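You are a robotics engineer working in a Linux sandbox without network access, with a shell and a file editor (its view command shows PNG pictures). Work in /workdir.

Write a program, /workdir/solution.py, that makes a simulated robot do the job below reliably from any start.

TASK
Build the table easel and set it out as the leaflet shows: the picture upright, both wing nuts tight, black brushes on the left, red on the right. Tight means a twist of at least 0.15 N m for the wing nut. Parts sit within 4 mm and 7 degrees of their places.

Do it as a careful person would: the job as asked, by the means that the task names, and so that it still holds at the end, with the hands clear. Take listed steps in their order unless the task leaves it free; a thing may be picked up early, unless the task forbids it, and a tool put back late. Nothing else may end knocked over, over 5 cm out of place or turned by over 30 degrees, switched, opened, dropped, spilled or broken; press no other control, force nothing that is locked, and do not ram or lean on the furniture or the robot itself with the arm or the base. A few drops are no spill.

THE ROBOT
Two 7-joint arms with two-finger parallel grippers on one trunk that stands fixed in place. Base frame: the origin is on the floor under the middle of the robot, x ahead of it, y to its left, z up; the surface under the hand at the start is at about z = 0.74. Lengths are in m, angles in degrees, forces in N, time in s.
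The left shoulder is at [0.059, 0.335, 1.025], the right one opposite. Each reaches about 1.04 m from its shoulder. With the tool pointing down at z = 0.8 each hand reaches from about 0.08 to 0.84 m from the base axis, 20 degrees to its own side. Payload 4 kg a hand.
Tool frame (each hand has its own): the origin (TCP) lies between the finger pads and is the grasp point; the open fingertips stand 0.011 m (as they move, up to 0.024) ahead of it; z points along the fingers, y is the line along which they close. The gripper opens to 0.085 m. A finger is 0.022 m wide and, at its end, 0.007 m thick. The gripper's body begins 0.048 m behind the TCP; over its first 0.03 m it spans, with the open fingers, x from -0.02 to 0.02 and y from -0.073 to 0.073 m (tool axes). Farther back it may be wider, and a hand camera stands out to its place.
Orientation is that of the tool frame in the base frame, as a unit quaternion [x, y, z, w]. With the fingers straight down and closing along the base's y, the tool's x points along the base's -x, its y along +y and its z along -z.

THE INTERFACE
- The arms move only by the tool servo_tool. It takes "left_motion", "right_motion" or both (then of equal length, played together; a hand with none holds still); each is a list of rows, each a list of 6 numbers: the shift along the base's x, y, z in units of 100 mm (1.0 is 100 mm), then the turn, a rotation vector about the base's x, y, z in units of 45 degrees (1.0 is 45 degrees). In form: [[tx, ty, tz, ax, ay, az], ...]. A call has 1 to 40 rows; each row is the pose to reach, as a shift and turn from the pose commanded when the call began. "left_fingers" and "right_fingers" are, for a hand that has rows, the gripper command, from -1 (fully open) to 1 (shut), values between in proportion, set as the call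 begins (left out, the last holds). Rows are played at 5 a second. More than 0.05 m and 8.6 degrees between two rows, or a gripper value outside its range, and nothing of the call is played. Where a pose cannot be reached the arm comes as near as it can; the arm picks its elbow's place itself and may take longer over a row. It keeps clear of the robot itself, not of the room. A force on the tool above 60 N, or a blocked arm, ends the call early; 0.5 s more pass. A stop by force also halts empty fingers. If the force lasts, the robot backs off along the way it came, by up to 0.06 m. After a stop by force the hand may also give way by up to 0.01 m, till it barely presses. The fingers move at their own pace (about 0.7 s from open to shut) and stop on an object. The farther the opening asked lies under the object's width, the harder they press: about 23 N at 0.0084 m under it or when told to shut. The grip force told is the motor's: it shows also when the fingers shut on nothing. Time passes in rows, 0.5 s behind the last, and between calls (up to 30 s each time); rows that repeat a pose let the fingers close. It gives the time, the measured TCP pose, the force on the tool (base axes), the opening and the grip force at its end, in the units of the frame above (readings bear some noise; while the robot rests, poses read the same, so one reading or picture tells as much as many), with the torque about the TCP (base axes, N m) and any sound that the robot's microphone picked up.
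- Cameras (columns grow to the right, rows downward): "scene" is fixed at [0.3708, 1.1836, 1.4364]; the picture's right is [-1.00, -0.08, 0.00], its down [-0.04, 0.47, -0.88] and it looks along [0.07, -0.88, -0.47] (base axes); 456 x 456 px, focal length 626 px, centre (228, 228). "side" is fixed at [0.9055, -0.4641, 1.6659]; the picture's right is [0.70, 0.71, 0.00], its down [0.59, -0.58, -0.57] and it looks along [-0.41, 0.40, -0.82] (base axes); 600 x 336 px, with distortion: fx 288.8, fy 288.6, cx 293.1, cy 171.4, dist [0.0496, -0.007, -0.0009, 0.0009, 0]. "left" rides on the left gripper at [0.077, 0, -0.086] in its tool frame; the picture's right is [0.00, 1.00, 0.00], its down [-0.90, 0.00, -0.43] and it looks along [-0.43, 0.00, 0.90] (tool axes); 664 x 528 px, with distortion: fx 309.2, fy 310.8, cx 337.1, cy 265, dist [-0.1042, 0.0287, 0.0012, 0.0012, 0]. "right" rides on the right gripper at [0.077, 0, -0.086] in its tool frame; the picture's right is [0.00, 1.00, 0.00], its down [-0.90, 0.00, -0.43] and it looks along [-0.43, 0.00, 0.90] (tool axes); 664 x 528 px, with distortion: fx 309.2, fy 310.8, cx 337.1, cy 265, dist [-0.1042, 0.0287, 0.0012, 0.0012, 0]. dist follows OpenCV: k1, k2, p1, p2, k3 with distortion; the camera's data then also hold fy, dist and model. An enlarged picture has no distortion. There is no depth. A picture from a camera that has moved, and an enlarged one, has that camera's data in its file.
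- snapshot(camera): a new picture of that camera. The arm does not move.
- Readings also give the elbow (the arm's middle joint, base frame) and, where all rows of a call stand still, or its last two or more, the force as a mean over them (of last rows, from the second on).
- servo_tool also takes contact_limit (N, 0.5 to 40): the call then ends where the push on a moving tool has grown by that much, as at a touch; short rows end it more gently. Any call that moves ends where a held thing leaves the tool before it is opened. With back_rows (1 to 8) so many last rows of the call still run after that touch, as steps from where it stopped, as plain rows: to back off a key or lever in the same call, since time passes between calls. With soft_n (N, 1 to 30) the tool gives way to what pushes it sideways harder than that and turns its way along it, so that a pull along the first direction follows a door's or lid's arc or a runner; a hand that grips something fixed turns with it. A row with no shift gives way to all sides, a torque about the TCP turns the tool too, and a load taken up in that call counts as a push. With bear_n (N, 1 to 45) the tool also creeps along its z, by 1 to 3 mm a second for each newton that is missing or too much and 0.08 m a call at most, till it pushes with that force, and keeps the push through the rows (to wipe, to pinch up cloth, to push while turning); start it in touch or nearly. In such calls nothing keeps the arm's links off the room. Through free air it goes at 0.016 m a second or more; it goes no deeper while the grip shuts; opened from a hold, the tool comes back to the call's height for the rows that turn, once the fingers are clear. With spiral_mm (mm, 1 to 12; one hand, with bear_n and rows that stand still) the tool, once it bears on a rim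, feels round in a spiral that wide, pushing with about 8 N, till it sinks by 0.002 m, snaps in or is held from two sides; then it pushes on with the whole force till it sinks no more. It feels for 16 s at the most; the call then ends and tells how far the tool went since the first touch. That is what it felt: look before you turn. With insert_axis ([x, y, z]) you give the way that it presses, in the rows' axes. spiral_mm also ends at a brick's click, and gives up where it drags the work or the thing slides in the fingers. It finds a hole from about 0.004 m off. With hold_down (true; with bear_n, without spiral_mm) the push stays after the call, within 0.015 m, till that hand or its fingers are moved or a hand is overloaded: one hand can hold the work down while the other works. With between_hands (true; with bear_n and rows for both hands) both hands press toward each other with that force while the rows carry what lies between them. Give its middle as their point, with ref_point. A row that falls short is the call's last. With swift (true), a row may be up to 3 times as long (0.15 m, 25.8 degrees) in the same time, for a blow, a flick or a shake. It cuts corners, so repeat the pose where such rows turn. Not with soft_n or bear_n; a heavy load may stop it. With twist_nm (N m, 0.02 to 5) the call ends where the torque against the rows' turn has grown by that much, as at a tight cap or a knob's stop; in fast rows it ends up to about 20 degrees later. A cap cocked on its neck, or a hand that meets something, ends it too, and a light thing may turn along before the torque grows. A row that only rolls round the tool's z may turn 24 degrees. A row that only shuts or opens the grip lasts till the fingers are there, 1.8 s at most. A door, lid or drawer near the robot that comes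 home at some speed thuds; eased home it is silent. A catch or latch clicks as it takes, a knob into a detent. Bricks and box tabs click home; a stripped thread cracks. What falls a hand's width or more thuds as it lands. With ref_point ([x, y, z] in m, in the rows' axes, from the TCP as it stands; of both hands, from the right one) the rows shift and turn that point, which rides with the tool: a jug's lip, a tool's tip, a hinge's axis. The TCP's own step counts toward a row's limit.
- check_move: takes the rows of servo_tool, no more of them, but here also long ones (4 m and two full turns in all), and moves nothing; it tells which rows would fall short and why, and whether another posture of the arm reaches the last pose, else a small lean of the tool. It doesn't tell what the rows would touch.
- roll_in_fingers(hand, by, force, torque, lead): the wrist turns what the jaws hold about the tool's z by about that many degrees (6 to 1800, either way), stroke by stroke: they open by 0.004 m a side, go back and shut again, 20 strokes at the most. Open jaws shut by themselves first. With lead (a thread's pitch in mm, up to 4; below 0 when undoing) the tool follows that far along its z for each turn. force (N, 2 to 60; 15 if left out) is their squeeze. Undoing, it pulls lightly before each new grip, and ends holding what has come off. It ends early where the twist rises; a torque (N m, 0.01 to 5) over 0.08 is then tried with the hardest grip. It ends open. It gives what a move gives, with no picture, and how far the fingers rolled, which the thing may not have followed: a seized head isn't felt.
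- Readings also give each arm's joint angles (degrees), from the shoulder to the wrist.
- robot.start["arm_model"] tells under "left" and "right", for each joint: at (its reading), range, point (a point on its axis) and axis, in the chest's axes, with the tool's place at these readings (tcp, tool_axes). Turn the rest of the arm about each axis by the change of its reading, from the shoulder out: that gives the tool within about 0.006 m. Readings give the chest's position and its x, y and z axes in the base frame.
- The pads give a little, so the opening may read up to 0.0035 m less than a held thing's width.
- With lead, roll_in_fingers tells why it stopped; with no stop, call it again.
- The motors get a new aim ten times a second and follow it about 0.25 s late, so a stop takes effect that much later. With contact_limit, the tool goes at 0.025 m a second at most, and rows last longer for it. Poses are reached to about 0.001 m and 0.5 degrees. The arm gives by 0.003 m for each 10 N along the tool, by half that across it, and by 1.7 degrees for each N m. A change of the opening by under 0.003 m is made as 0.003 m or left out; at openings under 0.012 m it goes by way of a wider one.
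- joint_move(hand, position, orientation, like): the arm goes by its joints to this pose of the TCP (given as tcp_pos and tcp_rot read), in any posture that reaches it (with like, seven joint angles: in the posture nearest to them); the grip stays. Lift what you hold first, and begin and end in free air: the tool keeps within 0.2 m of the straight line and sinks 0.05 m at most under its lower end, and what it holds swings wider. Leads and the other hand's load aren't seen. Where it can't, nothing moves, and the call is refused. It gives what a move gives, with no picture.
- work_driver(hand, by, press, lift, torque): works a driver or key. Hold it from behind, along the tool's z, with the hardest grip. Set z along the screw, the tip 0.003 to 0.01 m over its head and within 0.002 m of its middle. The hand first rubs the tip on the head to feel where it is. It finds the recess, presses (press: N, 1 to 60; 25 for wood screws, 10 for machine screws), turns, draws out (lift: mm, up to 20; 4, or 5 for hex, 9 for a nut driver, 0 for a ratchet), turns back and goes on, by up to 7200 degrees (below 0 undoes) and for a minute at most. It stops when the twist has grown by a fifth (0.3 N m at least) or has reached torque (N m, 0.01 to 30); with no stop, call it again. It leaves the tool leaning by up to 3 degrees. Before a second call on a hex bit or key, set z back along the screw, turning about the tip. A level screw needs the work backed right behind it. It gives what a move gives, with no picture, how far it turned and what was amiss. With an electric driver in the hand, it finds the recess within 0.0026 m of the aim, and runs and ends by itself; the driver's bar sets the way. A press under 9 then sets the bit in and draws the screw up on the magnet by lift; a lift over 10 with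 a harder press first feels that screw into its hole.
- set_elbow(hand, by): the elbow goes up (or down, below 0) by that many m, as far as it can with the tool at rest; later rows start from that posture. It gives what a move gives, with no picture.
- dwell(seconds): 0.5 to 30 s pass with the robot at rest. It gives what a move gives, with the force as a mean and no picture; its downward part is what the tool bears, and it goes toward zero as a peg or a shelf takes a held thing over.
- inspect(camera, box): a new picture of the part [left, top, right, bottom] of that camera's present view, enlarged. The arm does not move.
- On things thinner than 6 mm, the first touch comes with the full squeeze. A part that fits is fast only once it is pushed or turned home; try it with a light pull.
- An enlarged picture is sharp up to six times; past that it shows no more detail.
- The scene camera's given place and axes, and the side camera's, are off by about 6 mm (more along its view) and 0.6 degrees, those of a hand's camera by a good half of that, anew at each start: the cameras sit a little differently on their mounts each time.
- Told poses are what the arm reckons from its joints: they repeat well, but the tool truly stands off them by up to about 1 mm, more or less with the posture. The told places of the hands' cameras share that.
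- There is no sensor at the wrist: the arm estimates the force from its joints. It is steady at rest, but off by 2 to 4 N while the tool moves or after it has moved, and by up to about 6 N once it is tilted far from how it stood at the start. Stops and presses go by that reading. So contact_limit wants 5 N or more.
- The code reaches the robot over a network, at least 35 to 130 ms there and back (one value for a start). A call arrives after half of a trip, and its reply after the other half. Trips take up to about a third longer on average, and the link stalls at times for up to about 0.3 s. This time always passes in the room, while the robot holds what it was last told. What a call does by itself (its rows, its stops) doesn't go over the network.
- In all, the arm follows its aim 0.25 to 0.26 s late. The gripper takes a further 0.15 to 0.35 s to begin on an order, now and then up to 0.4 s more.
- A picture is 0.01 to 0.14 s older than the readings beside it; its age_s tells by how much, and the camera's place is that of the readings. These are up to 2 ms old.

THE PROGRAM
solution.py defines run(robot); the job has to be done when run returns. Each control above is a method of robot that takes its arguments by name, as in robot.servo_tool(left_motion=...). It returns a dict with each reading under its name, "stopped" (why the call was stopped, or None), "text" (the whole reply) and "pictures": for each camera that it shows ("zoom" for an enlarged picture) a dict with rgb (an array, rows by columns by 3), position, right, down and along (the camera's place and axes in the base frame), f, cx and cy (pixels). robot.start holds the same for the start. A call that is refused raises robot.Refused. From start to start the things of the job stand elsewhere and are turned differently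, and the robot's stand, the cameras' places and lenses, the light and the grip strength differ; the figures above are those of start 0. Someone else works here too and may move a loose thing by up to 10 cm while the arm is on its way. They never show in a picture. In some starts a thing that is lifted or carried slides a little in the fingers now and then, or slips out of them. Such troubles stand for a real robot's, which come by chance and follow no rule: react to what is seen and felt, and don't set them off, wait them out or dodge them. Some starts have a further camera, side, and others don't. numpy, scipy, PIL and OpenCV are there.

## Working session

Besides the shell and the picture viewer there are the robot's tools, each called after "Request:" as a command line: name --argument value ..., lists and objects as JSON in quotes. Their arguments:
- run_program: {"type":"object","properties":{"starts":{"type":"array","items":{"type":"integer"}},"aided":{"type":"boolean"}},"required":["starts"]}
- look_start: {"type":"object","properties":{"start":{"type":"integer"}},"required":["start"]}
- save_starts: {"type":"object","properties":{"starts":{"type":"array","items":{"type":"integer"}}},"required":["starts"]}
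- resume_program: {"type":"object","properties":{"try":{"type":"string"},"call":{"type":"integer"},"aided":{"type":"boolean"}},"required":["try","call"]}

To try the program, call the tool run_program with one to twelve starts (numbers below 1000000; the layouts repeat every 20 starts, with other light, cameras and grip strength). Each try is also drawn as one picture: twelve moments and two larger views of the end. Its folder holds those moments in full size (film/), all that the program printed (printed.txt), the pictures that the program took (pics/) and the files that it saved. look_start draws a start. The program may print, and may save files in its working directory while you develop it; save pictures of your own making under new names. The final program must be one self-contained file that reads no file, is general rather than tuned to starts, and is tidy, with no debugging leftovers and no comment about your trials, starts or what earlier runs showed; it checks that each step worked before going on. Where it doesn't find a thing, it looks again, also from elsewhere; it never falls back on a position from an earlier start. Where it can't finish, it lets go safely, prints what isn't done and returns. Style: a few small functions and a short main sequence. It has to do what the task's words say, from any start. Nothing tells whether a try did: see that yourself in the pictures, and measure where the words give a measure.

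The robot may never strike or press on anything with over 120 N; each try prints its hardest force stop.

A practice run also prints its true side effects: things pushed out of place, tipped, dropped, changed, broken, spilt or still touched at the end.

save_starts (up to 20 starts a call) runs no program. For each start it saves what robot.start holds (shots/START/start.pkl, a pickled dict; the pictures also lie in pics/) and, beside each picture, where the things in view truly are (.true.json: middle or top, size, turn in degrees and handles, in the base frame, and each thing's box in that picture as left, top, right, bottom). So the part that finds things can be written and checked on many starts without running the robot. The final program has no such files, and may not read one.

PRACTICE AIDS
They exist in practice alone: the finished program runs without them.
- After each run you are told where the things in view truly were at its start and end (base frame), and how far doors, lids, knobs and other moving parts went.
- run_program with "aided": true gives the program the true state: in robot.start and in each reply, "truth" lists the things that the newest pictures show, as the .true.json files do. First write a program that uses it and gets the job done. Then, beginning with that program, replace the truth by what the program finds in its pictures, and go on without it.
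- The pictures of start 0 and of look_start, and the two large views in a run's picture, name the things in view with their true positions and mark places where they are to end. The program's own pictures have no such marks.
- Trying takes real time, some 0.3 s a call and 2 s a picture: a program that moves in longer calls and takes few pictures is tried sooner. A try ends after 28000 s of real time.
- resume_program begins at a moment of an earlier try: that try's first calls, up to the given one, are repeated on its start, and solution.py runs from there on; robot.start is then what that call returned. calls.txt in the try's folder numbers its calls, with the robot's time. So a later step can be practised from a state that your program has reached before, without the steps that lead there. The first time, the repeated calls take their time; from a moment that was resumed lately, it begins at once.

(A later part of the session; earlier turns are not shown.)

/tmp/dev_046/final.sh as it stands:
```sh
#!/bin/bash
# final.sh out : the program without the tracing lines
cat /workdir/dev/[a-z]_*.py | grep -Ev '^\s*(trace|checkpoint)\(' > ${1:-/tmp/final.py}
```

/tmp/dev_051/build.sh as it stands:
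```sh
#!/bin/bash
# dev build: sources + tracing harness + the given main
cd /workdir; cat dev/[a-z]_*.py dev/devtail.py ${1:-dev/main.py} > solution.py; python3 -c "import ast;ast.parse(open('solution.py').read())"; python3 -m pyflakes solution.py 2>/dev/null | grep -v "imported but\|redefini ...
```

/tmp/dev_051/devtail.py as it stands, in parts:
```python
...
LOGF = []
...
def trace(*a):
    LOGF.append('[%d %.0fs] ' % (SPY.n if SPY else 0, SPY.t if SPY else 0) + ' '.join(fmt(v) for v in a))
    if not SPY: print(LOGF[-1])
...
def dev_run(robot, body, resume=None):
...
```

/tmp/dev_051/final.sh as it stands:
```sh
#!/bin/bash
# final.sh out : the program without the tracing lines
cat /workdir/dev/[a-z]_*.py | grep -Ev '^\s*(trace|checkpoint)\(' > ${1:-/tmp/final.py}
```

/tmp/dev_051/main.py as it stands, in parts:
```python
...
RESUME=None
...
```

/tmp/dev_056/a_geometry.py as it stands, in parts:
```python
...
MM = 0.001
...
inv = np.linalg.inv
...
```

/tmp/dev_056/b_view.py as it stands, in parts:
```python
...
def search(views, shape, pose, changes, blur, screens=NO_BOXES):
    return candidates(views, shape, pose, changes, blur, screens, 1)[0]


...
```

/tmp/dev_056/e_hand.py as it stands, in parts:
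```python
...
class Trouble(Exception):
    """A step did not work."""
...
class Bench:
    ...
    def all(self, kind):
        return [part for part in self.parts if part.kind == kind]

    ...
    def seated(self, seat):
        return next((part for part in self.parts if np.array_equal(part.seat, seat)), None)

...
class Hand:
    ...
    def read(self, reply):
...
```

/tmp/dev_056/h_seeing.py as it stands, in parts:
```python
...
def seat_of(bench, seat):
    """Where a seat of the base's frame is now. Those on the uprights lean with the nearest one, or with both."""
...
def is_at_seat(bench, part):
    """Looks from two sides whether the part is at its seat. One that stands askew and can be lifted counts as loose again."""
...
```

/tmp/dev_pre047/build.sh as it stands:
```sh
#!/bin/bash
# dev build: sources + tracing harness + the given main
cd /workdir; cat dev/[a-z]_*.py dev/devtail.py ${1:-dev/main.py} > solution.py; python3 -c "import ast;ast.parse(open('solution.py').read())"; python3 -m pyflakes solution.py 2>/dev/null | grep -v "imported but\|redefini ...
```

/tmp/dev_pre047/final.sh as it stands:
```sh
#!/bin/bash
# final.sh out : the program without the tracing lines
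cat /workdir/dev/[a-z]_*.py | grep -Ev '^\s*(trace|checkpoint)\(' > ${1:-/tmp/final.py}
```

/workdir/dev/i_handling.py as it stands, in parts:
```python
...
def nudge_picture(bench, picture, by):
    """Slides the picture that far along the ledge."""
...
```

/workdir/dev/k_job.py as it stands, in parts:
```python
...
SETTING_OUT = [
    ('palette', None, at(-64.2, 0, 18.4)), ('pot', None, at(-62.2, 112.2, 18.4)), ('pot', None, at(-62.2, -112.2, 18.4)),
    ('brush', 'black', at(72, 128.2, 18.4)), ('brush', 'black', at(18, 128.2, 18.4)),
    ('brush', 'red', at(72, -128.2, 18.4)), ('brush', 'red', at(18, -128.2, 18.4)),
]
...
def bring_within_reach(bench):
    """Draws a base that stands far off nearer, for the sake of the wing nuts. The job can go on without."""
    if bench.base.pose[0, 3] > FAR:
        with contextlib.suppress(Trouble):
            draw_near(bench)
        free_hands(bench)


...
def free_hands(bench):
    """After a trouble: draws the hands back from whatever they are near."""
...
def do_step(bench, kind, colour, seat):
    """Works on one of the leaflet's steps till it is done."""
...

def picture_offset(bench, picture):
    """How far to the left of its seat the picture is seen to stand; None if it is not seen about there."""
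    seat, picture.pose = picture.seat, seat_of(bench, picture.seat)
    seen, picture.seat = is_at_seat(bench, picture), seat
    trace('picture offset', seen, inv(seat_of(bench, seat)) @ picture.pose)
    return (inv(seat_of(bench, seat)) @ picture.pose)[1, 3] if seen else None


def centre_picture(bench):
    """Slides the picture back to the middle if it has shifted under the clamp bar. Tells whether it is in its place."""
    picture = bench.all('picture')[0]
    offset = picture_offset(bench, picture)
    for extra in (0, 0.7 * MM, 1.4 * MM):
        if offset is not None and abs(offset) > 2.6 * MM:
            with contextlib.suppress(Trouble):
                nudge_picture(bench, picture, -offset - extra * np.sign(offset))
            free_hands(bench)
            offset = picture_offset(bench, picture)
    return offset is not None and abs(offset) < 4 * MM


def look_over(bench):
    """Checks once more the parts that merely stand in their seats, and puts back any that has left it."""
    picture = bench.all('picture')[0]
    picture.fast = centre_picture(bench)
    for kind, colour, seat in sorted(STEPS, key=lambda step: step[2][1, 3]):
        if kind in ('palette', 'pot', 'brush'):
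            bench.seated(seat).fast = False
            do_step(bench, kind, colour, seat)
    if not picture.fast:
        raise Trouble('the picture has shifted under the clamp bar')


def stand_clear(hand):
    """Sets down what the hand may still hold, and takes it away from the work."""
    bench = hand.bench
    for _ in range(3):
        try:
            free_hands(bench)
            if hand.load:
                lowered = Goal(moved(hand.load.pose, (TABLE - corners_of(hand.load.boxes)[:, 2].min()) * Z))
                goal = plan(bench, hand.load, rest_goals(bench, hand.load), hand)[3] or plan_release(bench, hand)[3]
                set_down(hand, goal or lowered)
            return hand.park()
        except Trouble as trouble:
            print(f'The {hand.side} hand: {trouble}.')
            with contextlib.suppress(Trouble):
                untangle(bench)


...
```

```bash
cd /workdir; python3 - <<'EOF'
p='/workdir/dev/k_job.py'; s=open(p).read()
a=s.index("def picture_offset(bench"); b=s.index("def stand_clear(hand)")
new='''def picture_offset(bench, picture):
    """How far to the left of its seat the picture is seen to stand; None if it is not seen about there."""
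    seat, picture.pose = picture.seat, seat_of(bench, picture.seat)
    seen, picture.seat = is_at_seat(bench, picture), seat
    trace('picture offset', seen, inv(seat_of(bench, seat)) @ picture.pose)
    return (inv(seat_of(bench, seat)) @ picture.pose)[1, 3] if seen else None


def centre_picture(bench):
    """Slides the picture back to the middle if it has shifted under the clamp bar, while there is room beside it."""
    picture = bench.all('picture')[0]
    try:
        for extra in (0, 0.7 * MM, 1.4 * MM):
            offset = picture_offset(bench, picture)
            if offset is None or abs(offset) < 2.2 * MM:
                return
            nudge_picture(bench, picture, -offset - extra * np.sign(offset))
    except Trouble:
        free_hands(bench)


def look_over(bench):
    """Checks once more the parts that merely stand in their seats, and puts back any that has left it."""
    for kind, colour, seat in sorted(SETTING_OUT, key=lambda step: step[2][1, 3]):
        bench.seated(seat).fast = False
        do_step(bench, kind, colour, seat)
    picture = bench.all('picture')[0]
    offset = picture_offset(bench, picture)
    picture.fast = offset is not None and abs(offset) < 4 * MM
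    if not picture.fast:
        raise Trouble('the picture has shifted under the clamp bar')


'''
s=s[:a]+new+s[b:]
s=s.replace('''        with contextlib.suppress(Trouble):
            centre_picture(bench)
''','''        centre_picture(bench)
''')
open(p,'w').write(s)
EOF
grep -h "checkpoint done nut" runs/043_start142/log.txt runs/043_start149/log.txt; cat > dev/main_n.py <<'EOF'
CASES={142:1703,149:1844}
def body(bench):
    picture=bench.all('picture')[0]
    try:
        for by in (5.5,-7):
            trace('OFF',picture_offset(bench,picture)); nudge_picture(bench,picture,by*MM); trace('OFF shifted'); centre_picture(bench)
        trace('OFF last',picture_offset(bench,picture))
    except Trouble as trouble:
        print('Stopped:', trouble)
    for hand in bench.hands.values(): stand_clear(hand)
    for l in LOGF:
        if re.search(r'\] (OFF|plan|TROUBLE|seated2|EXC)',l): print(l[:110])
def run(robot):
    dev_run(robot, body, RESUME)
EOF
k=$(grep -h "checkpoint done nut" runs/043_start142/log.txt | tail -1 | sed 's/^\[\([0-9]*\) .*/\1/'); echo "RESUME=('043_start142',$k)" >> dev/main_n.py; bash dev/build.sh dev/main_n.py; echo $k
```

```text
[859 1352s] === checkpoint done nut
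[1074 1680s] === checkpoint done nut
[791 1284s] === checkpoint done nut
[1062 1821s] === checkpoint done nut
1074
```

Request:
resume_program --try "043_start142" --call 1074

```text
start 142: the program ran to its end; ended at 1869 s after 103 calls; force stops 0; side effects: none; picture: runs/057_start142/film.png
truly, at the start (base frame, m): easel base middle [0.61, -0.091, 0.77], turned -89.0 degrees; easel upright middle [0.695, 0.259, 0.859], turned -91.0 degrees; ledge peg middle [0.534, -0.315, 0.761], turned -90.0 degrees; steel washer middle [0.53, -0.415, 0.756], turned -90.0 degrees; blue water pot middle [0.794, -0.44, 0.761], turned 78.0 degrees; easel upright middle [0.693, 0.139, 0.859], turned -91.0 degrees; ledge peg middle [0.534, -0.365, 0.761], turned -90.0 degrees; steel washer middle [0.53, -0.465, 0.756], turned -90.0 degrees; blue water pot middle [0.412, -0.382, 0.761], turned -49.0 degrees; easel ledge middle [0.586, 0.2, 0.757], turned -91.0 degrees; painted landscape block middle [0.641, 0.2, 0.798], turned -91.0 degrees; easel clamp bar middle [0.521, 0.201, 0.758], turned -91.0 degrees; easel head rail middle [0.458, 0.202, 0.758], turned -91.0 degrees; four well china palette middle [0.591, -0.39, 0.754], turned -90.0 degrees; black mop paintbrush middle [0.708, -0.315, 0.83], turned -90.0 degrees; black mop paintbrush middle [0.708, -0.415, 0.83], turned -90.0 degrees
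truly, at the end (base frame, m): easel base middle [0.578, -0.091, 0.77], turned -90.0 degrees; easel upright middle [0.653, -0.151, 0.875], turned -90.0 degrees; ledge peg middle [0.635, -0.151, 0.815], turned -96.0 degrees; steel washer middle [0.676, -0.031, 0.976], turned -7.0 degrees; blue water pot middle [0.794, -0.44, 0.761], turned 78.0 degrees; easel upright middle [0.653, -0.031, 0.875], turned -90.0 degrees; ledge peg middle [0.636, -0.031, 0.815], turned -99.0 degrees; steel washer middle [0.674, -0.151, 0.976], turned -31.0 degrees; blue water pot middle [0.412, -0.382, 0.761], turned -49.0 degrees; easel ledge middle [0.637, -0.091, 0.833], turned -90.0 degrees; painted landscape block middle [0.641, -0.092, 0.891], turned -90.0 degrees; easel clamp bar middle [0.661, -0.091, 0.944], turned -90.0 degrees; easel head rail middle [0.674, -0.091, 0.97], turned -91.0 degrees; four well china palette middle [0.591, -0.39, 0.754], turned -90.0 degrees; black mop paintbrush middle [0.708, -0.315, 0.83], turned -90.0 degrees; black mop paintbrush middle [0.708, -0.415, 0.83], turned -90.0 degrees
[1085 1698s] seated2 picture <0.2 -1.8 -0.7|-0.2 -0.1 -0.0> 0.974
[1085 1698s] OFF -5.55e-17
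[1085 1698s] plan nudge 0.983 30 right <-2.0 -105.9 55.5|-97.5 -97.5 -45.5>
[1094 1717s] OFF shifted
[1100 1729s] seated2 picture <0.4 3.7 0.1|-0.1 -0.3 0.0> 0.92
[1100 1729s] plan nudge 1.19 30 left <-2.0 105.9 55.5|97.5 97.5 -45.5>
[1123 1773s] seated2 picture <0.0 0.9 -0.0|0.0 -0.2 -0.4> 0.958
[1134 1791s] seated2 picture <0.1 0.7 0.6|0.0 -0.6 -0.1> 0.915
[1134 1791s] OFF 1.39e-17
[1134 1791s] plan nudge 1.45 30 left <-2.0 105.9 55.5|97.5 97.5 -45.5>
[1143 1810s] OFF shifted
[1150 1821s] seated2 picture <0.5 -6.1 0.0|0.0 0.3 0.1> 0.934
[1150 1821s] plan nudge 1.83 30 right <-2.0 -103.3 59.7|-107.3 107.3 33.8>
[1165 1847s] seated2 picture <0.2 -1.0 1.0|-0.0 0.1 -0.1> 0.939
[1176 1865s] seated2 picture <0.6 -1.0 -0.4|-0.0 0.3 0.1> 0.96
[1176 1865s] OFF last 1.39e-17
[1177 1869s] real 172 cpu 13.9
```

```bash
cd /workdir; cp /tmp/solution_056.py solution.py; cat runs/057*/printed.txt | cut -c1-150
```

```text
[1085 1698s] seated2 picture <0.2 -1.8 -0.7|-0.2 -0.1 -0.0> 0.974
[1085 1698s] OFF -5.55e-17
[1085 1698s] plan nudge 0.983 30 right <-2.0 -105.9 55.5|-97.5 -97.5 -45.5>
[1094 1717s] OFF shifted
[1100 1729s] seated2 picture <0.4 3.7 0.1|-0.1 -0.3 0.0> 0.92
[1100 1729s] plan nudge 1.19 30 left <-2.0 105.9 55.5|97.5 97.5 -45.5>
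[1123 1773s] seated2 picture <0.0 0.9 -0.0|0.0 -0.2 -0.4> 0.958
[1134 1791s] seated2 picture <0.1 0.7 0.6|0.0 -0.6 -0.1> 0.915
[1134 1791s] OFF 1.39e-17
[1134 1791s] plan nudge 1.45 30 left <-2.0 105.9 55.5|97.5 97.5 -45.5>
[1143 1810s] OFF shifted
[1150 1821s] seated2 picture <0.5 -6.1 0.0|0.0 0.3 0.1> 0.934
[1150 1821s] plan nudge 1.83 30 right <-2.0 -103.3 59.7|-107.3 107.3 33.8>
[1165 1847s] seated2 picture <0.2 -1.0 1.0|-0.0 0.1 -0.1> 0.939
[1176 1865s] seated2 picture <0.6 -1.0 -0.4|-0.0 0.3 0.1> 0.96
[1176 1865s] OFF last 1.39e-17
[1177 1869s] real 172 cpu 13.9
```

```bash
cd /workdir; bash dev/final.sh /workdir/solution.py; python3 dev/lint.py solution.py; md5sum solution.py; cp solution.py /tmp/solution_058.py; mkdir -p /tmp/dev_058; cp dev/[a-z]_*.py /tmp/dev_058/; python3 -c "
import importlib.util
s=importlib.util.spec_from_file_location('s','/workdir/solution.py'); m=importlib.util.module_from_spec(s); s.loader.exec_module(m); print('import ok',len(m.BUILDING),len(m.SETTING_OUT),len(m.STEPS))"; diff /tmp/solution_056.py solution.py | cut -c1-140
```

```text
unused top ['run']
unused methods []
unused attrs set()
unused in plan_rest {'hand'}
unused in plan_release {'grip'}
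longest [(24, 'rest_goals'), (26, 'plan'), (26, 'refine'), (27, 'see_easel'), (28, 'put_in'), (34, 'grasp')] wide []
77b1b41f7c66e84ee978bced41b3baf2  solution.py
import ok 12 7 19
1880a1881,1900
> def plan_nudge(bench, picture, by):
>     """How the shut fingertips can slide the picture that far along the ledge: the hand, and the tool's poses from before it on."""
>     things, way, options = bench.things(picture), picture.pose[:3, 1] * np.sign(by), []
>     for height, yaw, tilt, roll in itertools.product((40, 65), ROUND, (35, 50, 65, 80), (0, 90, 180, 270)):
>         touch = picture.pose @ at(-2, -74 * np.sign(by), height) @ pointing(yaw, tilt) @ rz(roll) @ at(z=-finger_tip(0))
>         if touch[:3, 2] @ way > 0.4:
>             while clearance(touch @ gripper_boxes(0), picture.boxes) <= 0:
>                 touch = moved(touch, -0.5 * MM * way)
>             start = moved(touch, -6 * MM * way)
>             poses = [start @ shift(z=-READY), start, moved(touch, abs(by) * way)]
>             cost = crowding(poses, 0, things) + 4 * abs(touch[:3, 2] @ picture.pose[:3, 0])
>             options += [(cost, hand, poses) for hand in bench.hands.values() if np.isfinite(cost) and hand.chain.may_reach(poses)]
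>     options = [(cost + hand.chain.effort(poses, hand.joints), hand, poses)
>                for cost, hand, poses in sorted(options, key=lambda option: option[0])[:30]]
>     cost, hand, poses = min(options + [(np.inf, None, None)], key=lambda option: option[0])
>     if not np.isfinite(cost):
>         raise Trouble('no hand reaches the side of the picture')
>     return hand, poses
> 
> 
2202a2223,2235
> def nudge_picture(bench, picture, by):
>     """Slides the picture that far along the ledge."""
>     hand, poses = plan_nudge(bench, picture, by)
>     hand.other.park()
>     hand.fingers(0)
>     hand.travel(poses[0], poses[1:])
>     hand.go(poses[1], step=0.005, contact_limit=10)
>     hand.aim(poses[1])
>     hand.go(poses[2], step=0.002, contact_limit=10)
>     hand.go(poses[1], step=0.004)
>     hand.back_off(0.05)
> 
> 
2614c2647
< STEPS = [
---
> BUILDING = [
2620a2654,2655
> ]
> SETTING_OUT = [
2624a2660
> STEPS = BUILDING + SETTING_OUT
2788a2825,2844
> def picture_offset(bench, picture):
>     """How far to the left of its seat the picture is seen to stand; None if it is not seen about there."""
>     seat, picture.pose = picture.seat, seat_of(bench, picture.seat)
>     seen, picture.seat = is_at_seat(bench, picture), seat
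>     return (inv(seat_of(bench, seat)) @ picture.pose)[1, 3] if seen else None
> 
> 
> def centre_picture(bench):
>     """Slides the picture back to the middle if it has shifted under the clamp bar, while there is room beside it."""
>     picture = bench.all('picture')[0]
>     try:
>         for extra in (0, 0.7 * MM, 1.4 * MM):
>             offset = picture_offset(bench, picture)
>             if offset is None or abs(offset) < 2.2 * MM:
>                 return
>             nudge_picture(bench, picture, -offset - extra * np.sign(offset))
>     except Trouble:
>         free_hands(bench)
> 
> 
2791,2794c2847,2849
<     for kind, colour, seat in sorted(STEPS, key=lambda step: step[2][1, 3]):
<         if kind in ('palette', 'pot', 'brush'):
<             bench.seated(seat).fast = False
<             do_step(bench, kind, colour, seat)
---
>     for kind, colour, seat in sorted(SETTING_OUT, key=lambda step: step[2][1, 3]):
>         bench.seated(seat).fast = False
>         do_step(bench, kind, colour, seat)
2796,2797c2851,2852
<     seat, seen = picture.seat, is_at_seat(bench, picture)
<     picture.seat, picture.fast = seat, seen and abs((inv(seat_of(bench, seat)) @ picture.pose)[1, 3]) < 4 * MM
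---
>     offset = picture_offset(bench, picture)
>     picture.fast = offset is not None and abs(offset) < 4 * MM
2824c2879,2882
<         for step in STEPS:
---
>         for step in BUILDING:
>             do_step(bench, *step)
>         centre_picture(bench)
>         for step in SETTING_OUT:
```

Request:
run_program --starts '[186,187,188,189,190,191,192,193,194,195]' --aided false

```text
start 186: the program ran to its end; ended at 2388 s after 1476 calls; force stops 0; side effects: none; picture: runs/058_start186/film.png
truly, at the start (base frame, m): easel base middle [0.515, -0.038, 0.77], turned -82.0 degrees; easel upright middle [0.595, 0.343, 0.859], turned -90.0 degrees; ledge peg middle [0.434, -0.265, 0.761], turned -90.0 degrees; steel washer middle [0.43, -0.365, 0.756], turned -90.0 degrees; blue water pot middle [0.504, -0.518, 0.761], turned 138.0 degrees; easel upright middle [0.595, 0.223, 0.859], turned -90.0 degrees; ledge peg middle [0.434, -0.315, 0.761], turned -90.0 degrees; steel washer middle [0.43, -0.415, 0.756], turned -90.0 degrees; blue water pot middle [0.692, -0.445, 0.761], turned -175.0 degrees; easel ledge middle [0.487, 0.283, 0.757], turned -90.0 degrees; painted landscape block middle [0.542, 0.283, 0.798], turned -90.0 degrees; easel clamp bar middle [0.647, 0.289, 0.752], turned -95.0 degrees; easel head rail middle [0.359, 0.284, 0.758], turned -90.0 degrees; four well china palette middle [0.491, -0.34, 0.754], turned -90.0 degrees; black mop paintbrush middle [0.608, -0.265, 0.83], turned -90.0 degrees; black mop paintbrush middle [0.608, -0.365, 0.83], turned -90.0 degrees
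truly, at the end (base frame, m): easel base middle [0.521, -0.037, 0.77], turned -83.0 degrees; easel upright middle [0.587, 0.031, 0.875], turned -82.0 degrees; ledge peg middle [0.57, 0.029, 0.815], turned -82.0 degrees; steel washer middle [0.609, 0.034, 0.976], turned -111.0 degrees; blue water pot middle [0.445, 0.066, 0.781], turned 136.0 degrees; easel upright middle [0.603, -0.087, 0.875], turned -83.0 degrees; ledge peg middle [0.586, -0.089, 0.815], turned -92.0 degrees; steel washer middle [0.624, -0.084, 0.976], turned -107.0 degrees; blue water pot middle [0.474, -0.156, 0.781], turned -156.0 degrees; easel ledge middle [0.579, -0.03, 0.833], turned -82.0 degrees; painted landscape block middle [0.583, -0.029, 0.891], turned -82.0 degrees; easel clamp bar middle [0.603, -0.027, 0.944], turned -82.0 degrees; easel head rail middle [0.616, -0.025, 0.97], turned -83.0 degrees; four well china palette middle [0.457, -0.045, 0.768], turned -82.0 degrees; black mop paintbrush middle [0.578, 0.098, 0.844], turned -53.0 degrees; black mop paintbrush middle [0.522, 0.092, 0.844], turned -82.0 degrees

start 187: the program ran to its end; ended at 2247 s after 1378 calls; force stops 0; side effects: none; picture: runs/058_start187/film.png
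truly, at the start (base frame, m): easel base middle [0.487, -0.046, 0.77], turned -87.0 degrees; easel upright middle [0.608, 0.313, 0.859], turned -88.0 degrees; ledge peg middle [0.437, -0.272, 0.761], turned -90.0 degrees; steel washer middle [0.433, -0.372, 0.756], turned -90.0 degrees; blue water pot middle [0.782, 0.01, 0.761], turned 91.0 degrees; easel upright middle [0.613, 0.193, 0.859], turned -88.0 degrees; ledge peg middle [0.437, -0.322, 0.761], turned -90.0 degrees; steel washer middle [0.432, -0.422, 0.756], turned -90.0 degrees; blue water pot middle [0.659, -0.116, 0.761], turned 170.0 degrees; easel ledge middle [0.503, 0.249, 0.757], turned -88.0 degrees; painted landscape block middle [0.558, 0.251, 0.798], turned -88.0 degrees; easel clamp bar middle [0.438, 0.246, 0.758], turned -88.0 degrees; easel head rail middle [0.375, 0.243, 0.758], turned -88.0 degrees; four well china palette middle [0.494, -0.348, 0.754], turned -90.0 degrees; black mop paintbrush middle [0.611, -0.274, 0.83], turned -90.0 degrees; black mop paintbrush middle [0.611, -0.374, 0.83], turned -90.0 degrees
truly, at the end (base frame, m): easel base middle [0.493, -0.046, 0.77], turned -87.0 degrees; easel upright middle [0.57, -0.102, 0.875], turned -87.0 degrees; ledge peg middle [0.547, 0.016, 0.815], turned -87.0 degrees; steel washer middle [0.592, -0.101, 0.976], turned -117.0 degrees; blue water pot middle [0.436, -0.161, 0.781], turned 67.0 degrees; easel upright middle [0.564, 0.017, 0.875], turned -87.0 degrees; ledge peg middle [0.553, -0.103, 0.815], turned -97.0 degrees; steel washer middle [0.587, 0.018, 0.976], turned -142.0 degrees; blue water pot middle [0.426, 0.063, 0.781], turned 157.0 degrees; easel ledge middle [0.552, -0.043, 0.833], turned -87.0 degrees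; painted landscape block middle [0.555, -0.044, 0.891], turned -87.0 degrees; easel clamp bar middle [0.575, -0.042, 0.944], turned -87.0 degrees; easel head rail middle [0.588, -0.041, 0.97], turned -87.0 degrees; four well china palette middle [0.428, -0.048, 0.768], turned -87.0 degrees; black mop paintbrush middle [0.558, 0.085, 0.844], turned -88.0 degrees; black mop paintbrush middle [0.504, 0.083, 0.844], turned -88.0 degrees

start 188: the program ran to its end; ended at 5592 s after 3233 calls; force stops 0; side effects: none; picture: runs/058_start188/film.png
truly, at the start (base frame, m): easel base middle [0.464, 0.117, 0.77], turned -96.0 degrees; easel upright middle [0.537, 0.486, 0.859], turned -90.0 degrees; ledge peg middle [0.384, -0.115, 0.761], turned -90.0 degrees; steel washer middle [0.38, -0.215, 0.756], turned -90.0 degrees; blue water pot middle [0.282, -0.007, 0.761], turned -87.0 degrees; easel upright middle [0.537, 0.366, 0.859], turned -90.0 degrees; ledge peg middle [0.384, -0.165, 0.761], turned -90.0 degrees; steel washer middle [0.38, -0.265, 0.756], turned -90.0 degrees; blue water pot middle [0.301, -0.386, 0.761], turned 60.0 degrees; easel ledge middle [0.429, 0.425, 0.757], turned -90.0 degrees; painted landscape block middle [0.484, 0.426, 0.798], turned -90.0 degrees; easel clamp bar middle [0.364, 0.425, 0.758], turned -90.0 degrees; easel head rail middle [0.301, 0.425, 0.758], turned -90.0 degrees; four well china palette middle [0.441, -0.19, 0.754], turned -90.0 degrees; black mop paintbrush middle [0.558, -0.115, 0.83], turned -90.0 degrees; black mop paintbrush middle [0.558, -0.215, 0.83], turned -90.0 degrees
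truly, at the end (base frame, m): easel base middle [0.464, 0.117, 0.77], turned -96.0 degrees; easel upright middle [0.533, 0.049, 0.875], turned -96.0 degrees; ledge peg middle [0.528, 0.17, 0.815], turned -111.0 degrees; steel washer middle [0.38, -0.215, 0.756], turned -90.0 degrees; blue water pot middle [0.282, -0.007, 0.761], turned -87.0 degrees; easel upright middle [0.545, 0.169, 0.875], turned -96.0 degrees; ledge peg middle [0.516, 0.051, 0.815], turned -105.0 degrees; steel washer middle [0.38, -0.265, 0.756], turned -90.0 degrees; blue water pot middle [0.301, -0.386, 0.761], turned 60.0 degrees; easel ledge middle [0.523, 0.11, 0.833], turned -96.0 degrees; painted landscape block middle [0.527, 0.111, 0.891], turned -96.0 degrees; easel clamp bar middle [0.547, 0.109, 0.944], turned -96.0 degrees; easel head rail middle [0.301, 0.425, 0.758], turned -90.0 degrees; four well china palette middle [0.441, -0.19, 0.754], turned -90.0 degrees; black mop paintbrush middle [0.558, -0.115, 0.83], turned -90.0 degrees; black mop paintbrush middle [0.558, -0.215, 0.83], turned -90.0 degrees
Stopped: the clamp bar was not found. Not done: clamp bar, head rail, washer, washer, nut, nut, palette, pot, pot, brush, brush, brush, brush

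start 189: the program ran to its end; ended at 2550 s after 1545 calls; force stops 0; side effects: none; picture: runs/058_start189/film.png
truly, at the start (base frame, m): easel base middle [0.604, 0.015, 0.77], turned -95.0 degrees; easel upright middle [0.705, 0.39, 0.859], turned -89.0 degrees; ledge peg middle [0.534, -0.215, 0.761], turned -90.0 degrees; steel washer middle [0.53, -0.315, 0.756], turned -90.0 degrees; blue water pot middle [0.438, -0.079, 0.761], turned -130.0 degrees; easel upright middle [0.706, 0.27, 0.859], turned -89.0 degrees; ledge peg middle [0.534, -0.265, 0.761], turned -90.0 degrees; steel washer middle [0.53, -0.365, 0.756], turned -90.0 degrees; blue water pot middle [0.654, -0.495, 0.761], turned -88.0 degrees; easel ledge middle [0.598, 0.329, 0.757], turned -89.0 degrees; painted landscape block middle [0.653, 0.329, 0.798], turned -89.0 degrees; easel clamp bar middle [0.533, 0.328, 0.758], turned -89.0 degrees; easel head rail middle [0.47, 0.327, 0.758], turned -89.0 degrees; four well china palette middle [0.591, -0.29, 0.754], turned -90.0 degrees; black mop paintbrush middle [0.708, -0.215, 0.83], turned -90.0 degrees; black mop paintbrush middle [0.708, -0.315, 0.83], turned -90.0 degrees
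truly, at the end (base frame, m): easel base middle [0.584, 0.018, 0.77], turned -93.0 degrees; easel upright middle [0.656, -0.046, 0.875], turned -93.0 degrees; ledge peg middle [0.639, -0.045, 0.815], turned -103.0 degrees; steel washer middle [0.678, -0.047, 0.976], turned -75.0 degrees; blue water pot middle [0.517, -0.091, 0.781], turned -118.0 degrees; easel upright middle [0.662, 0.074, 0.875], turned -93.0 degrees; ledge peg middle [0.645, 0.074, 0.815], turned -102.0 degrees; steel washer middle [0.684, 0.072, 0.976], turned -2.0 degrees; blue water pot middle [0.528, 0.133, 0.781], turned -91.0 degrees; easel ledge middle [0.644, 0.014, 0.833], turned -93.0 degrees; painted landscape block middle [0.647, 0.015, 0.891], turned -93.0 degrees; easel clamp bar middle [0.667, 0.014, 0.944], turned -93.0 degrees; easel head rail middle [0.68, 0.013, 0.97], turned -93.0 degrees; four well china palette middle [0.52, 0.021, 0.768], turned -93.0 degrees; black mop paintbrush middle [0.665, 0.143, 0.844], turned -64.0 degrees; black mop paintbrush middle [0.608, 0.144, 0.844], turned -64.0 degrees

start 190: the program ran to its end; ended at 2368 s after 1439 calls; force stops 0; side effects: none; picture: runs/058_start190/film.png
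truly, at the start (base frame, m): easel base middle [0.531, 0.027, 0.77], turned -89.0 degrees; easel upright middle [0.631, 0.402, 0.859], turned -85.0 degrees; ledge peg middle [0.483, -0.203, 0.761], turned -90.0 degrees; steel washer middle [0.479, -0.303, 0.756], turned -90.0 degrees; blue water pot middle [0.377, -0.097, 0.761], turned -141.0 degrees; easel upright middle [0.641, 0.282, 0.859], turned -85.0 degrees; ledge peg middle [0.483, -0.253, 0.761], turned -90.0 degrees; steel washer middle [0.479, -0.353, 0.756], turned -90.0 degrees; blue water pot middle [0.744, -0.298, 0.761], turned 77.0 degrees; easel ledge middle [0.528, 0.333, 0.757], turned -85.0 degrees; painted landscape block middle [0.583, 0.338, 0.798], turned -85.0 degrees; easel clamp bar middle [0.464, 0.328, 0.758], turned -85.0 degrees; easel head rail middle [0.401, 0.323, 0.758], turned -85.0 degrees; four well china palette middle [0.54, -0.278, 0.754], turned -90.0 degrees; black mop paintbrush middle [0.657, -0.204, 0.83], turned -90.0 degrees; black mop paintbrush middle [0.657, -0.304, 0.83], turned -90.0 degrees
truly, at the end (base frame, m): easel base middle [0.533, 0.026, 0.77], turned -89.0 degrees; easel upright middle [0.609, -0.032, 0.875], turned -89.0 degrees; ledge peg middle [0.589, 0.087, 0.815], turned -95.0 degrees; steel washer middle [0.631, -0.031, 0.976], turned -111.0 degrees; blue water pot middle [0.469, 0.137, 0.781], turned -126.0 degrees; easel upright middle [0.607, 0.088, 0.875], turned -89.0 degrees; ledge peg middle [0.592, -0.032, 0.815], turned -95.0 degrees; steel washer middle [0.629, 0.088, 0.976], turned -118.0 degrees; blue water pot middle [0.473, -0.087, 0.781], turned 97.0 degrees; easel ledge middle [0.592, 0.027, 0.833], turned -89.0 degrees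; painted landscape block middle [0.596, 0.027, 0.891], turned -89.0 degrees; easel clamp bar middle [0.616, 0.028, 0.944], turned -89.0 degrees; easel head rail middle [0.629, 0.029, 0.97], turned -89.0 degrees; four well china palette middle [0.468, 0.026, 0.768], turned -89.0 degrees; black mop paintbrush middle [0.602, 0.156, 0.844], turned -53.0 degrees; black mop paintbrush middle [0.549, 0.155, 0.844], turned -59.0 degrees

start 191: the program ran to its end; ended at 2553 s after 1464 calls; force stops 0; side effects: none; picture: runs/058_start191/film.png
truly, at the start (base frame, m): easel base middle [0.489, -0.042, 0.77], turned -86.0 degrees; easel upright middle [0.597, 0.347, 0.859], turned -81.0 degrees; ledge peg middle [0.409, -0.266, 0.761], turned -90.0 degrees; steel washer middle [0.406, -0.366, 0.756], turned -90.0 degrees; blue water pot middle [0.666, -0.124, 0.761], turned -69.0 degrees; easel upright middle [0.615, 0.229, 0.859], turned -81.0 degrees; ledge peg middle [0.41, -0.316, 0.761], turned -90.0 degrees; steel washer middle [0.406, -0.416, 0.756], turned -90.0 degrees; blue water pot middle [0.723, -0.428, 0.761], turned 20.0 degrees; easel ledge middle [0.5, 0.272, 0.757], turned -81.0 degrees; painted landscape block middle [0.554, 0.28, 0.798], turned -81.0 degrees; easel clamp bar middle [0.436, 0.262, 0.758], turned -81.0 degrees; easel head rail middle [0.373, 0.252, 0.758], turned -81.0 degrees; four well china palette middle [0.467, -0.34, 0.754], turned -90.0 degrees; black mop paintbrush middle [0.583, -0.265, 0.83], turned -90.0 degrees; black mop paintbrush middle [0.584, -0.365, 0.83], turned -90.0 degrees
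truly, at the end (base frame, m): easel base middle [0.498, -0.043, 0.77], turned -85.0 degrees; easel upright middle [0.568, 0.023, 0.875], turned -85.0 degrees; ledge peg middle [0.55, 0.021, 0.815], turned -85.0 degrees; steel washer middle [0.59, 0.025, 0.976], turned -94.0 degrees; blue water pot middle [0.446, -0.16, 0.781], turned -64.0 degrees; easel upright middle [0.578, -0.096, 0.875], turned -85.0 degrees; ledge peg middle [0.561, -0.097, 0.815], turned -96.0 degrees; steel washer middle [0.6, -0.094, 0.976], turned -116.0 degrees; blue water pot middle [0.427, 0.063, 0.781], turned 40.0 degrees; easel ledge middle [0.557, -0.038, 0.833], turned -85.0 degrees; painted landscape block middle [0.561, -0.036, 0.891], turned -85.0 degrees; easel clamp bar middle [0.581, -0.036, 0.944], turned -85.0 degrees; easel head rail middle [0.594, -0.035, 0.97], turned -85.0 degrees; four well china palette middle [0.435, -0.048, 0.768], turned -85.0 degrees; black mop paintbrush middle [0.559, 0.091, 0.844], turned -85.0 degrees; black mop paintbrush middle [0.504, 0.086, 0.844], turned -85.0 degrees

start 192: the program ran to its end; ended at 2244 s after 1391 calls; force stops 0; side effects: none; picture: runs/058_start192/film.png
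truly, at the start (base frame, m): easel base middle [0.382, -0.093, 0.77], turned -94.0 degrees; easel upright middle [0.504, 0.261, 0.859], turned -89.0 degrees; ledge peg middle [0.317, -0.314, 0.761], turned -92.0 degrees; steel washer middle [0.31, -0.413, 0.756], turned -92.0 degrees; blue water pot middle [0.599, -0.435, 0.761], turned 174.0 degrees; easel upright middle [0.507, 0.141, 0.859], turned -89.0 degrees; ledge peg middle [0.316, -0.364, 0.761], turned -92.0 degrees; steel washer middle [0.309, -0.463, 0.756], turned -92.0 degrees; blue water pot middle [0.699, -0.085, 0.761], turned -24.0 degrees; easel ledge middle [0.398, 0.198, 0.757], turned -89.0 degrees; painted landscape block middle [0.453, 0.2, 0.798], turned -89.0 degrees; easel clamp bar middle [0.333, 0.197, 0.758], turned -89.0 degrees; easel head rail middle [0.27, 0.196, 0.758], turned -89.0 degrees; four well china palette middle [0.372, -0.39, 0.754], turned -92.0 degrees; black mop paintbrush middle [0.491, -0.319, 0.83], turned -92.0 degrees; black mop paintbrush middle [0.488, -0.419, 0.83], turned -92.0 degrees
truly, at the end (base frame, m): easel base middle [0.382, -0.093, 0.77], turned -95.0 degrees; easel upright middle [0.452, -0.158, 0.875], turned -95.0 degrees; ledge peg middle [0.445, -0.038, 0.815], turned -95.0 degrees; steel washer middle [0.474, -0.16, 0.976], turned -90.0 degrees; blue water pot middle [0.33, 0.024, 0.781], turned 169.0 degrees; easel upright middle [0.462, -0.039, 0.875], turned -95.0 degrees; ledge peg middle [0.435, -0.157, 0.815], turned -92.0 degrees; steel washer middle [0.484, -0.041, 0.976], turned -95.0 degrees; blue water pot middle [0.311, -0.198, 0.781], turned -58.0 degrees; easel ledge middle [0.441, -0.098, 0.833], turned -95.0 degrees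; painted landscape block middle [0.445, -0.098, 0.891], turned -95.0 degrees; easel clamp bar middle [0.465, -0.099, 0.944], turned -95.0 degrees; easel head rail middle [0.478, -0.1, 0.97], turned -95.0 degrees; four well china palette middle [0.318, -0.087, 0.768], turned -95.0 degrees; black mop paintbrush middle [0.464, 0.029, 0.844], turned -95.0 degrees; black mop paintbrush middle [0.41, 0.033, 0.844], turned -5.0 degrees

start 193: the program ran to its end; ended at 2198 s after 1371 calls; force stops 0; side effects: none; picture: runs/058_start193/film.png
truly, at the start (base frame, m): easel base middle [0.414, -0.043, 0.77], turned -83.0 degrees; easel upright middle [0.494, 0.32, 0.859], turned -88.0 degrees; ledge peg middle [0.334, -0.265, 0.761], turned -90.0 degrees; steel washer middle [0.33, -0.365, 0.756], turned -90.0 degrees; blue water pot middle [0.474, -0.479, 0.761], turned 178.0 degrees; easel upright middle [0.498, 0.2, 0.859], turned -88.0 degrees; ledge peg middle [0.334, -0.315, 0.761], turned -90.0 degrees; steel washer middle [0.33, -0.415, 0.756], turned -90.0 degrees; blue water pot middle [0.696, -0.538, 0.761], turned -19.0 degrees; easel ledge middle [0.388, 0.257, 0.757], turned -88.0 degrees; painted landscape block middle [0.443, 0.259, 0.798], turned -88.0 degrees; easel clamp bar middle [0.323, 0.255, 0.758], turned -88.0 degrees; easel head rail middle [0.26, 0.253, 0.758], turned -88.0 degrees; four well china palette middle [0.391, -0.34, 0.754], turned -90.0 degrees; black mop paintbrush middle [0.508, -0.265, 0.83], turned -90.0 degrees; black mop paintbrush middle [0.508, -0.365, 0.83], turned -90.0 degrees
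truly, at the end (base frame, m): easel base middle [0.415, -0.043, 0.77], turned -83.0 degrees; easel upright middle [0.496, -0.093, 0.875], turned -83.0 degrees; ledge peg middle [0.465, 0.023, 0.815], turned -83.0 degrees; steel washer middle [0.518, -0.091, 0.976], turned -88.0 degrees; blue water pot middle [0.341, 0.061, 0.781], turned -177.0 degrees; easel upright middle [0.482, 0.025, 0.875], turned -83.0 degrees; ledge peg middle [0.479, -0.095, 0.815], turned -81.0 degrees; blue water pot middle [0.367, -0.161, 0.781], turned 2.0 degrees; easel ledge middle [0.474, -0.036, 0.833], turned -83.0 degrees; painted landscape block middle [0.477, -0.035, 0.891], turned -83.0 degrees; easel clamp bar middle [0.497, -0.033, 0.944], turned -83.0 degrees; easel head rail middle [0.51, -0.032, 0.97], turned -83.0 degrees; four well china palette middle [0.351, -0.051, 0.768], turned -84.0 degrees; black mop paintbrush middle [0.471, 0.093, 0.844], turned -84.0 degrees; black mop paintbrush middle [0.418, 0.087, 0.844], turned 6.0 degrees; red sable paintbrush middle [0.447, -0.168, 0.84], turned -53.0 degrees

start 194: the program ran to its end; ended at 2207 s after 1433 calls; force stops 0; side effects: none; picture: runs/058_start194/film.png
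truly, at the start (base frame, m): easel base middle [0.471, 0.124, 0.77], turned -90.0 degrees; easel upright middle [0.557, 0.476, 0.859], turned -94.0 degrees; ledge peg middle [0.384, -0.115, 0.761], turned -90.0 degrees; steel washer middle [0.38, -0.215, 0.756], turned -90.0 degrees; blue water pot middle [0.297, 0.047, 0.761], turned -109.0 degrees; easel upright middle [0.548, 0.357, 0.859], turned -94.0 degrees; ledge peg middle [0.384, -0.165, 0.761], turned -90.0 degrees; steel washer middle [0.38, -0.265, 0.756], turned -90.0 degrees; blue water pot middle [0.557, -0.354, 0.761], turned 128.0 degrees; easel ledge middle [0.445, 0.425, 0.757], turned -94.0 degrees; painted landscape block middle [0.5, 0.42, 0.798], turned -94.0 degrees; easel clamp bar middle [0.38, 0.43, 0.758], turned -94.0 degrees; easel head rail middle [0.317, 0.435, 0.758], turned -94.0 degrees; four well china palette middle [0.441, -0.19, 0.754], turned -90.0 degrees; black mop paintbrush middle [0.558, -0.115, 0.83], turned -90.0 degrees; black mop paintbrush middle [0.558, -0.215, 0.83], turned -90.0 degrees
truly, at the end (base frame, m): easel base middle [0.473, 0.123, 0.77], turned -89.0 degrees; easel upright middle [0.548, 0.064, 0.875], turned -90.0 degrees; ledge peg middle [0.53, 0.183, 0.815], turned -107.0 degrees; steel washer middle [0.57, 0.064, 0.976], turned -144.0 degrees; blue water pot middle [0.409, 0.235, 0.781], turned -108.0 degrees; easel upright middle [0.547, 0.183, 0.875], turned -90.0 degrees; ledge peg middle [0.531, 0.064, 0.815], turned -100.0 degrees; steel washer middle [0.569, 0.183, 0.976], turned -90.0 degrees; blue water pot middle [0.412, 0.01, 0.781], turned 134.0 degrees; easel ledge middle [0.532, 0.123, 0.833], turned -89.0 degrees; painted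 landscape block middle [0.535, 0.123, 0.891], turned -89.0 degrees; easel clamp bar middle [0.555, 0.124, 0.944], turned -89.0 degrees; easel head rail middle [0.568, 0.124, 0.97], turned -89.0 degrees; four well china palette middle [0.409, 0.122, 0.768], turned -89.0 degrees; black mop paintbrush middle [0.543, 0.252, 0.844], turned -90.0 degrees; black mop paintbrush middle [0.489, 0.251, 0.844], turned -60.0 degrees

start 195: the program ran to its end; ended at 2307 s after 1537 calls; force stops 0; side effects: none; picture: runs/058_start195/film.png
truly, at the start (base frame, m): easel base middle [0.397, -0.035, 0.77], turned -92.0 degrees; easel upright middle [0.48, 0.346, 0.859], turned -88.0 degrees; ledge peg middle [0.334, -0.265, 0.761], turned -90.0 degrees; steel washer middle [0.33, -0.365, 0.756], turned -90.0 degrees; blue water pot middle [0.582, -0.292, 0.761], turned 74.0 degrees; easel upright middle [0.484, 0.226, 0.859], turned -88.0 degrees; ledge peg middle [0.334, -0.315, 0.761], turned -90.0 degrees; steel washer middle [0.33, -0.415, 0.756], turned -90.0 degrees; blue water pot middle [0.219, -0.509, 0.761], turned 130.0 degrees; easel ledge middle [0.374, 0.282, 0.757], turned -88.0 degrees; painted landscape block middle [0.429, 0.284, 0.798], turned -88.0 degrees; easel clamp bar middle [0.309, 0.28, 0.758], turned -88.0 degrees; easel head rail middle [0.246, 0.278, 0.758], turned -88.0 degrees; four well china palette middle [0.391, -0.34, 0.754], turned -90.0 degrees; black mop paintbrush middle [0.508, -0.265, 0.83], turned -90.0 degrees; black mop paintbrush middle [0.508, -0.365, 0.83], turned -90.0 degrees
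truly, at the end (base frame, m): easel base middle [0.401, -0.033, 0.77], turned -94.0 degrees; easel upright middle [0.472, -0.097, 0.875], turned -94.0 degrees; ledge peg middle [0.463, 0.023, 0.815], turned -94.0 degrees; steel washer middle [0.494, -0.099, 0.976], turned -85.0 degrees; blue water pot middle [0.347, 0.083, 0.781], turned 85.0 degrees; easel upright middle [0.48, 0.022, 0.875], turned -94.0 degrees; ledge peg middle [0.455, -0.096, 0.815], turned -91.0 degrees; steel washer middle [0.502, 0.02, 0.976], turned -97.0 degrees; blue water pot middle [0.333, -0.14, 0.781], turned 126.0 degrees; easel ledge middle [0.46, -0.037, 0.833], turned -94.0 degrees; painted landscape block middle [0.464, -0.038, 0.891], turned -94.0 degrees; easel clamp bar middle [0.484, -0.038, 0.944], turned -94.0 degrees; easel head rail middle [0.496, -0.04, 0.97], turned -95.0 degrees; four well china palette middle [0.338, -0.028, 0.768], turned -94.0 degrees; black mop paintbrush middle [0.482, 0.091, 0.844], turned -94.0 degrees; black mop paintbrush middle [0.427, 0.093, 0.844], turned -4.0 degrees
```

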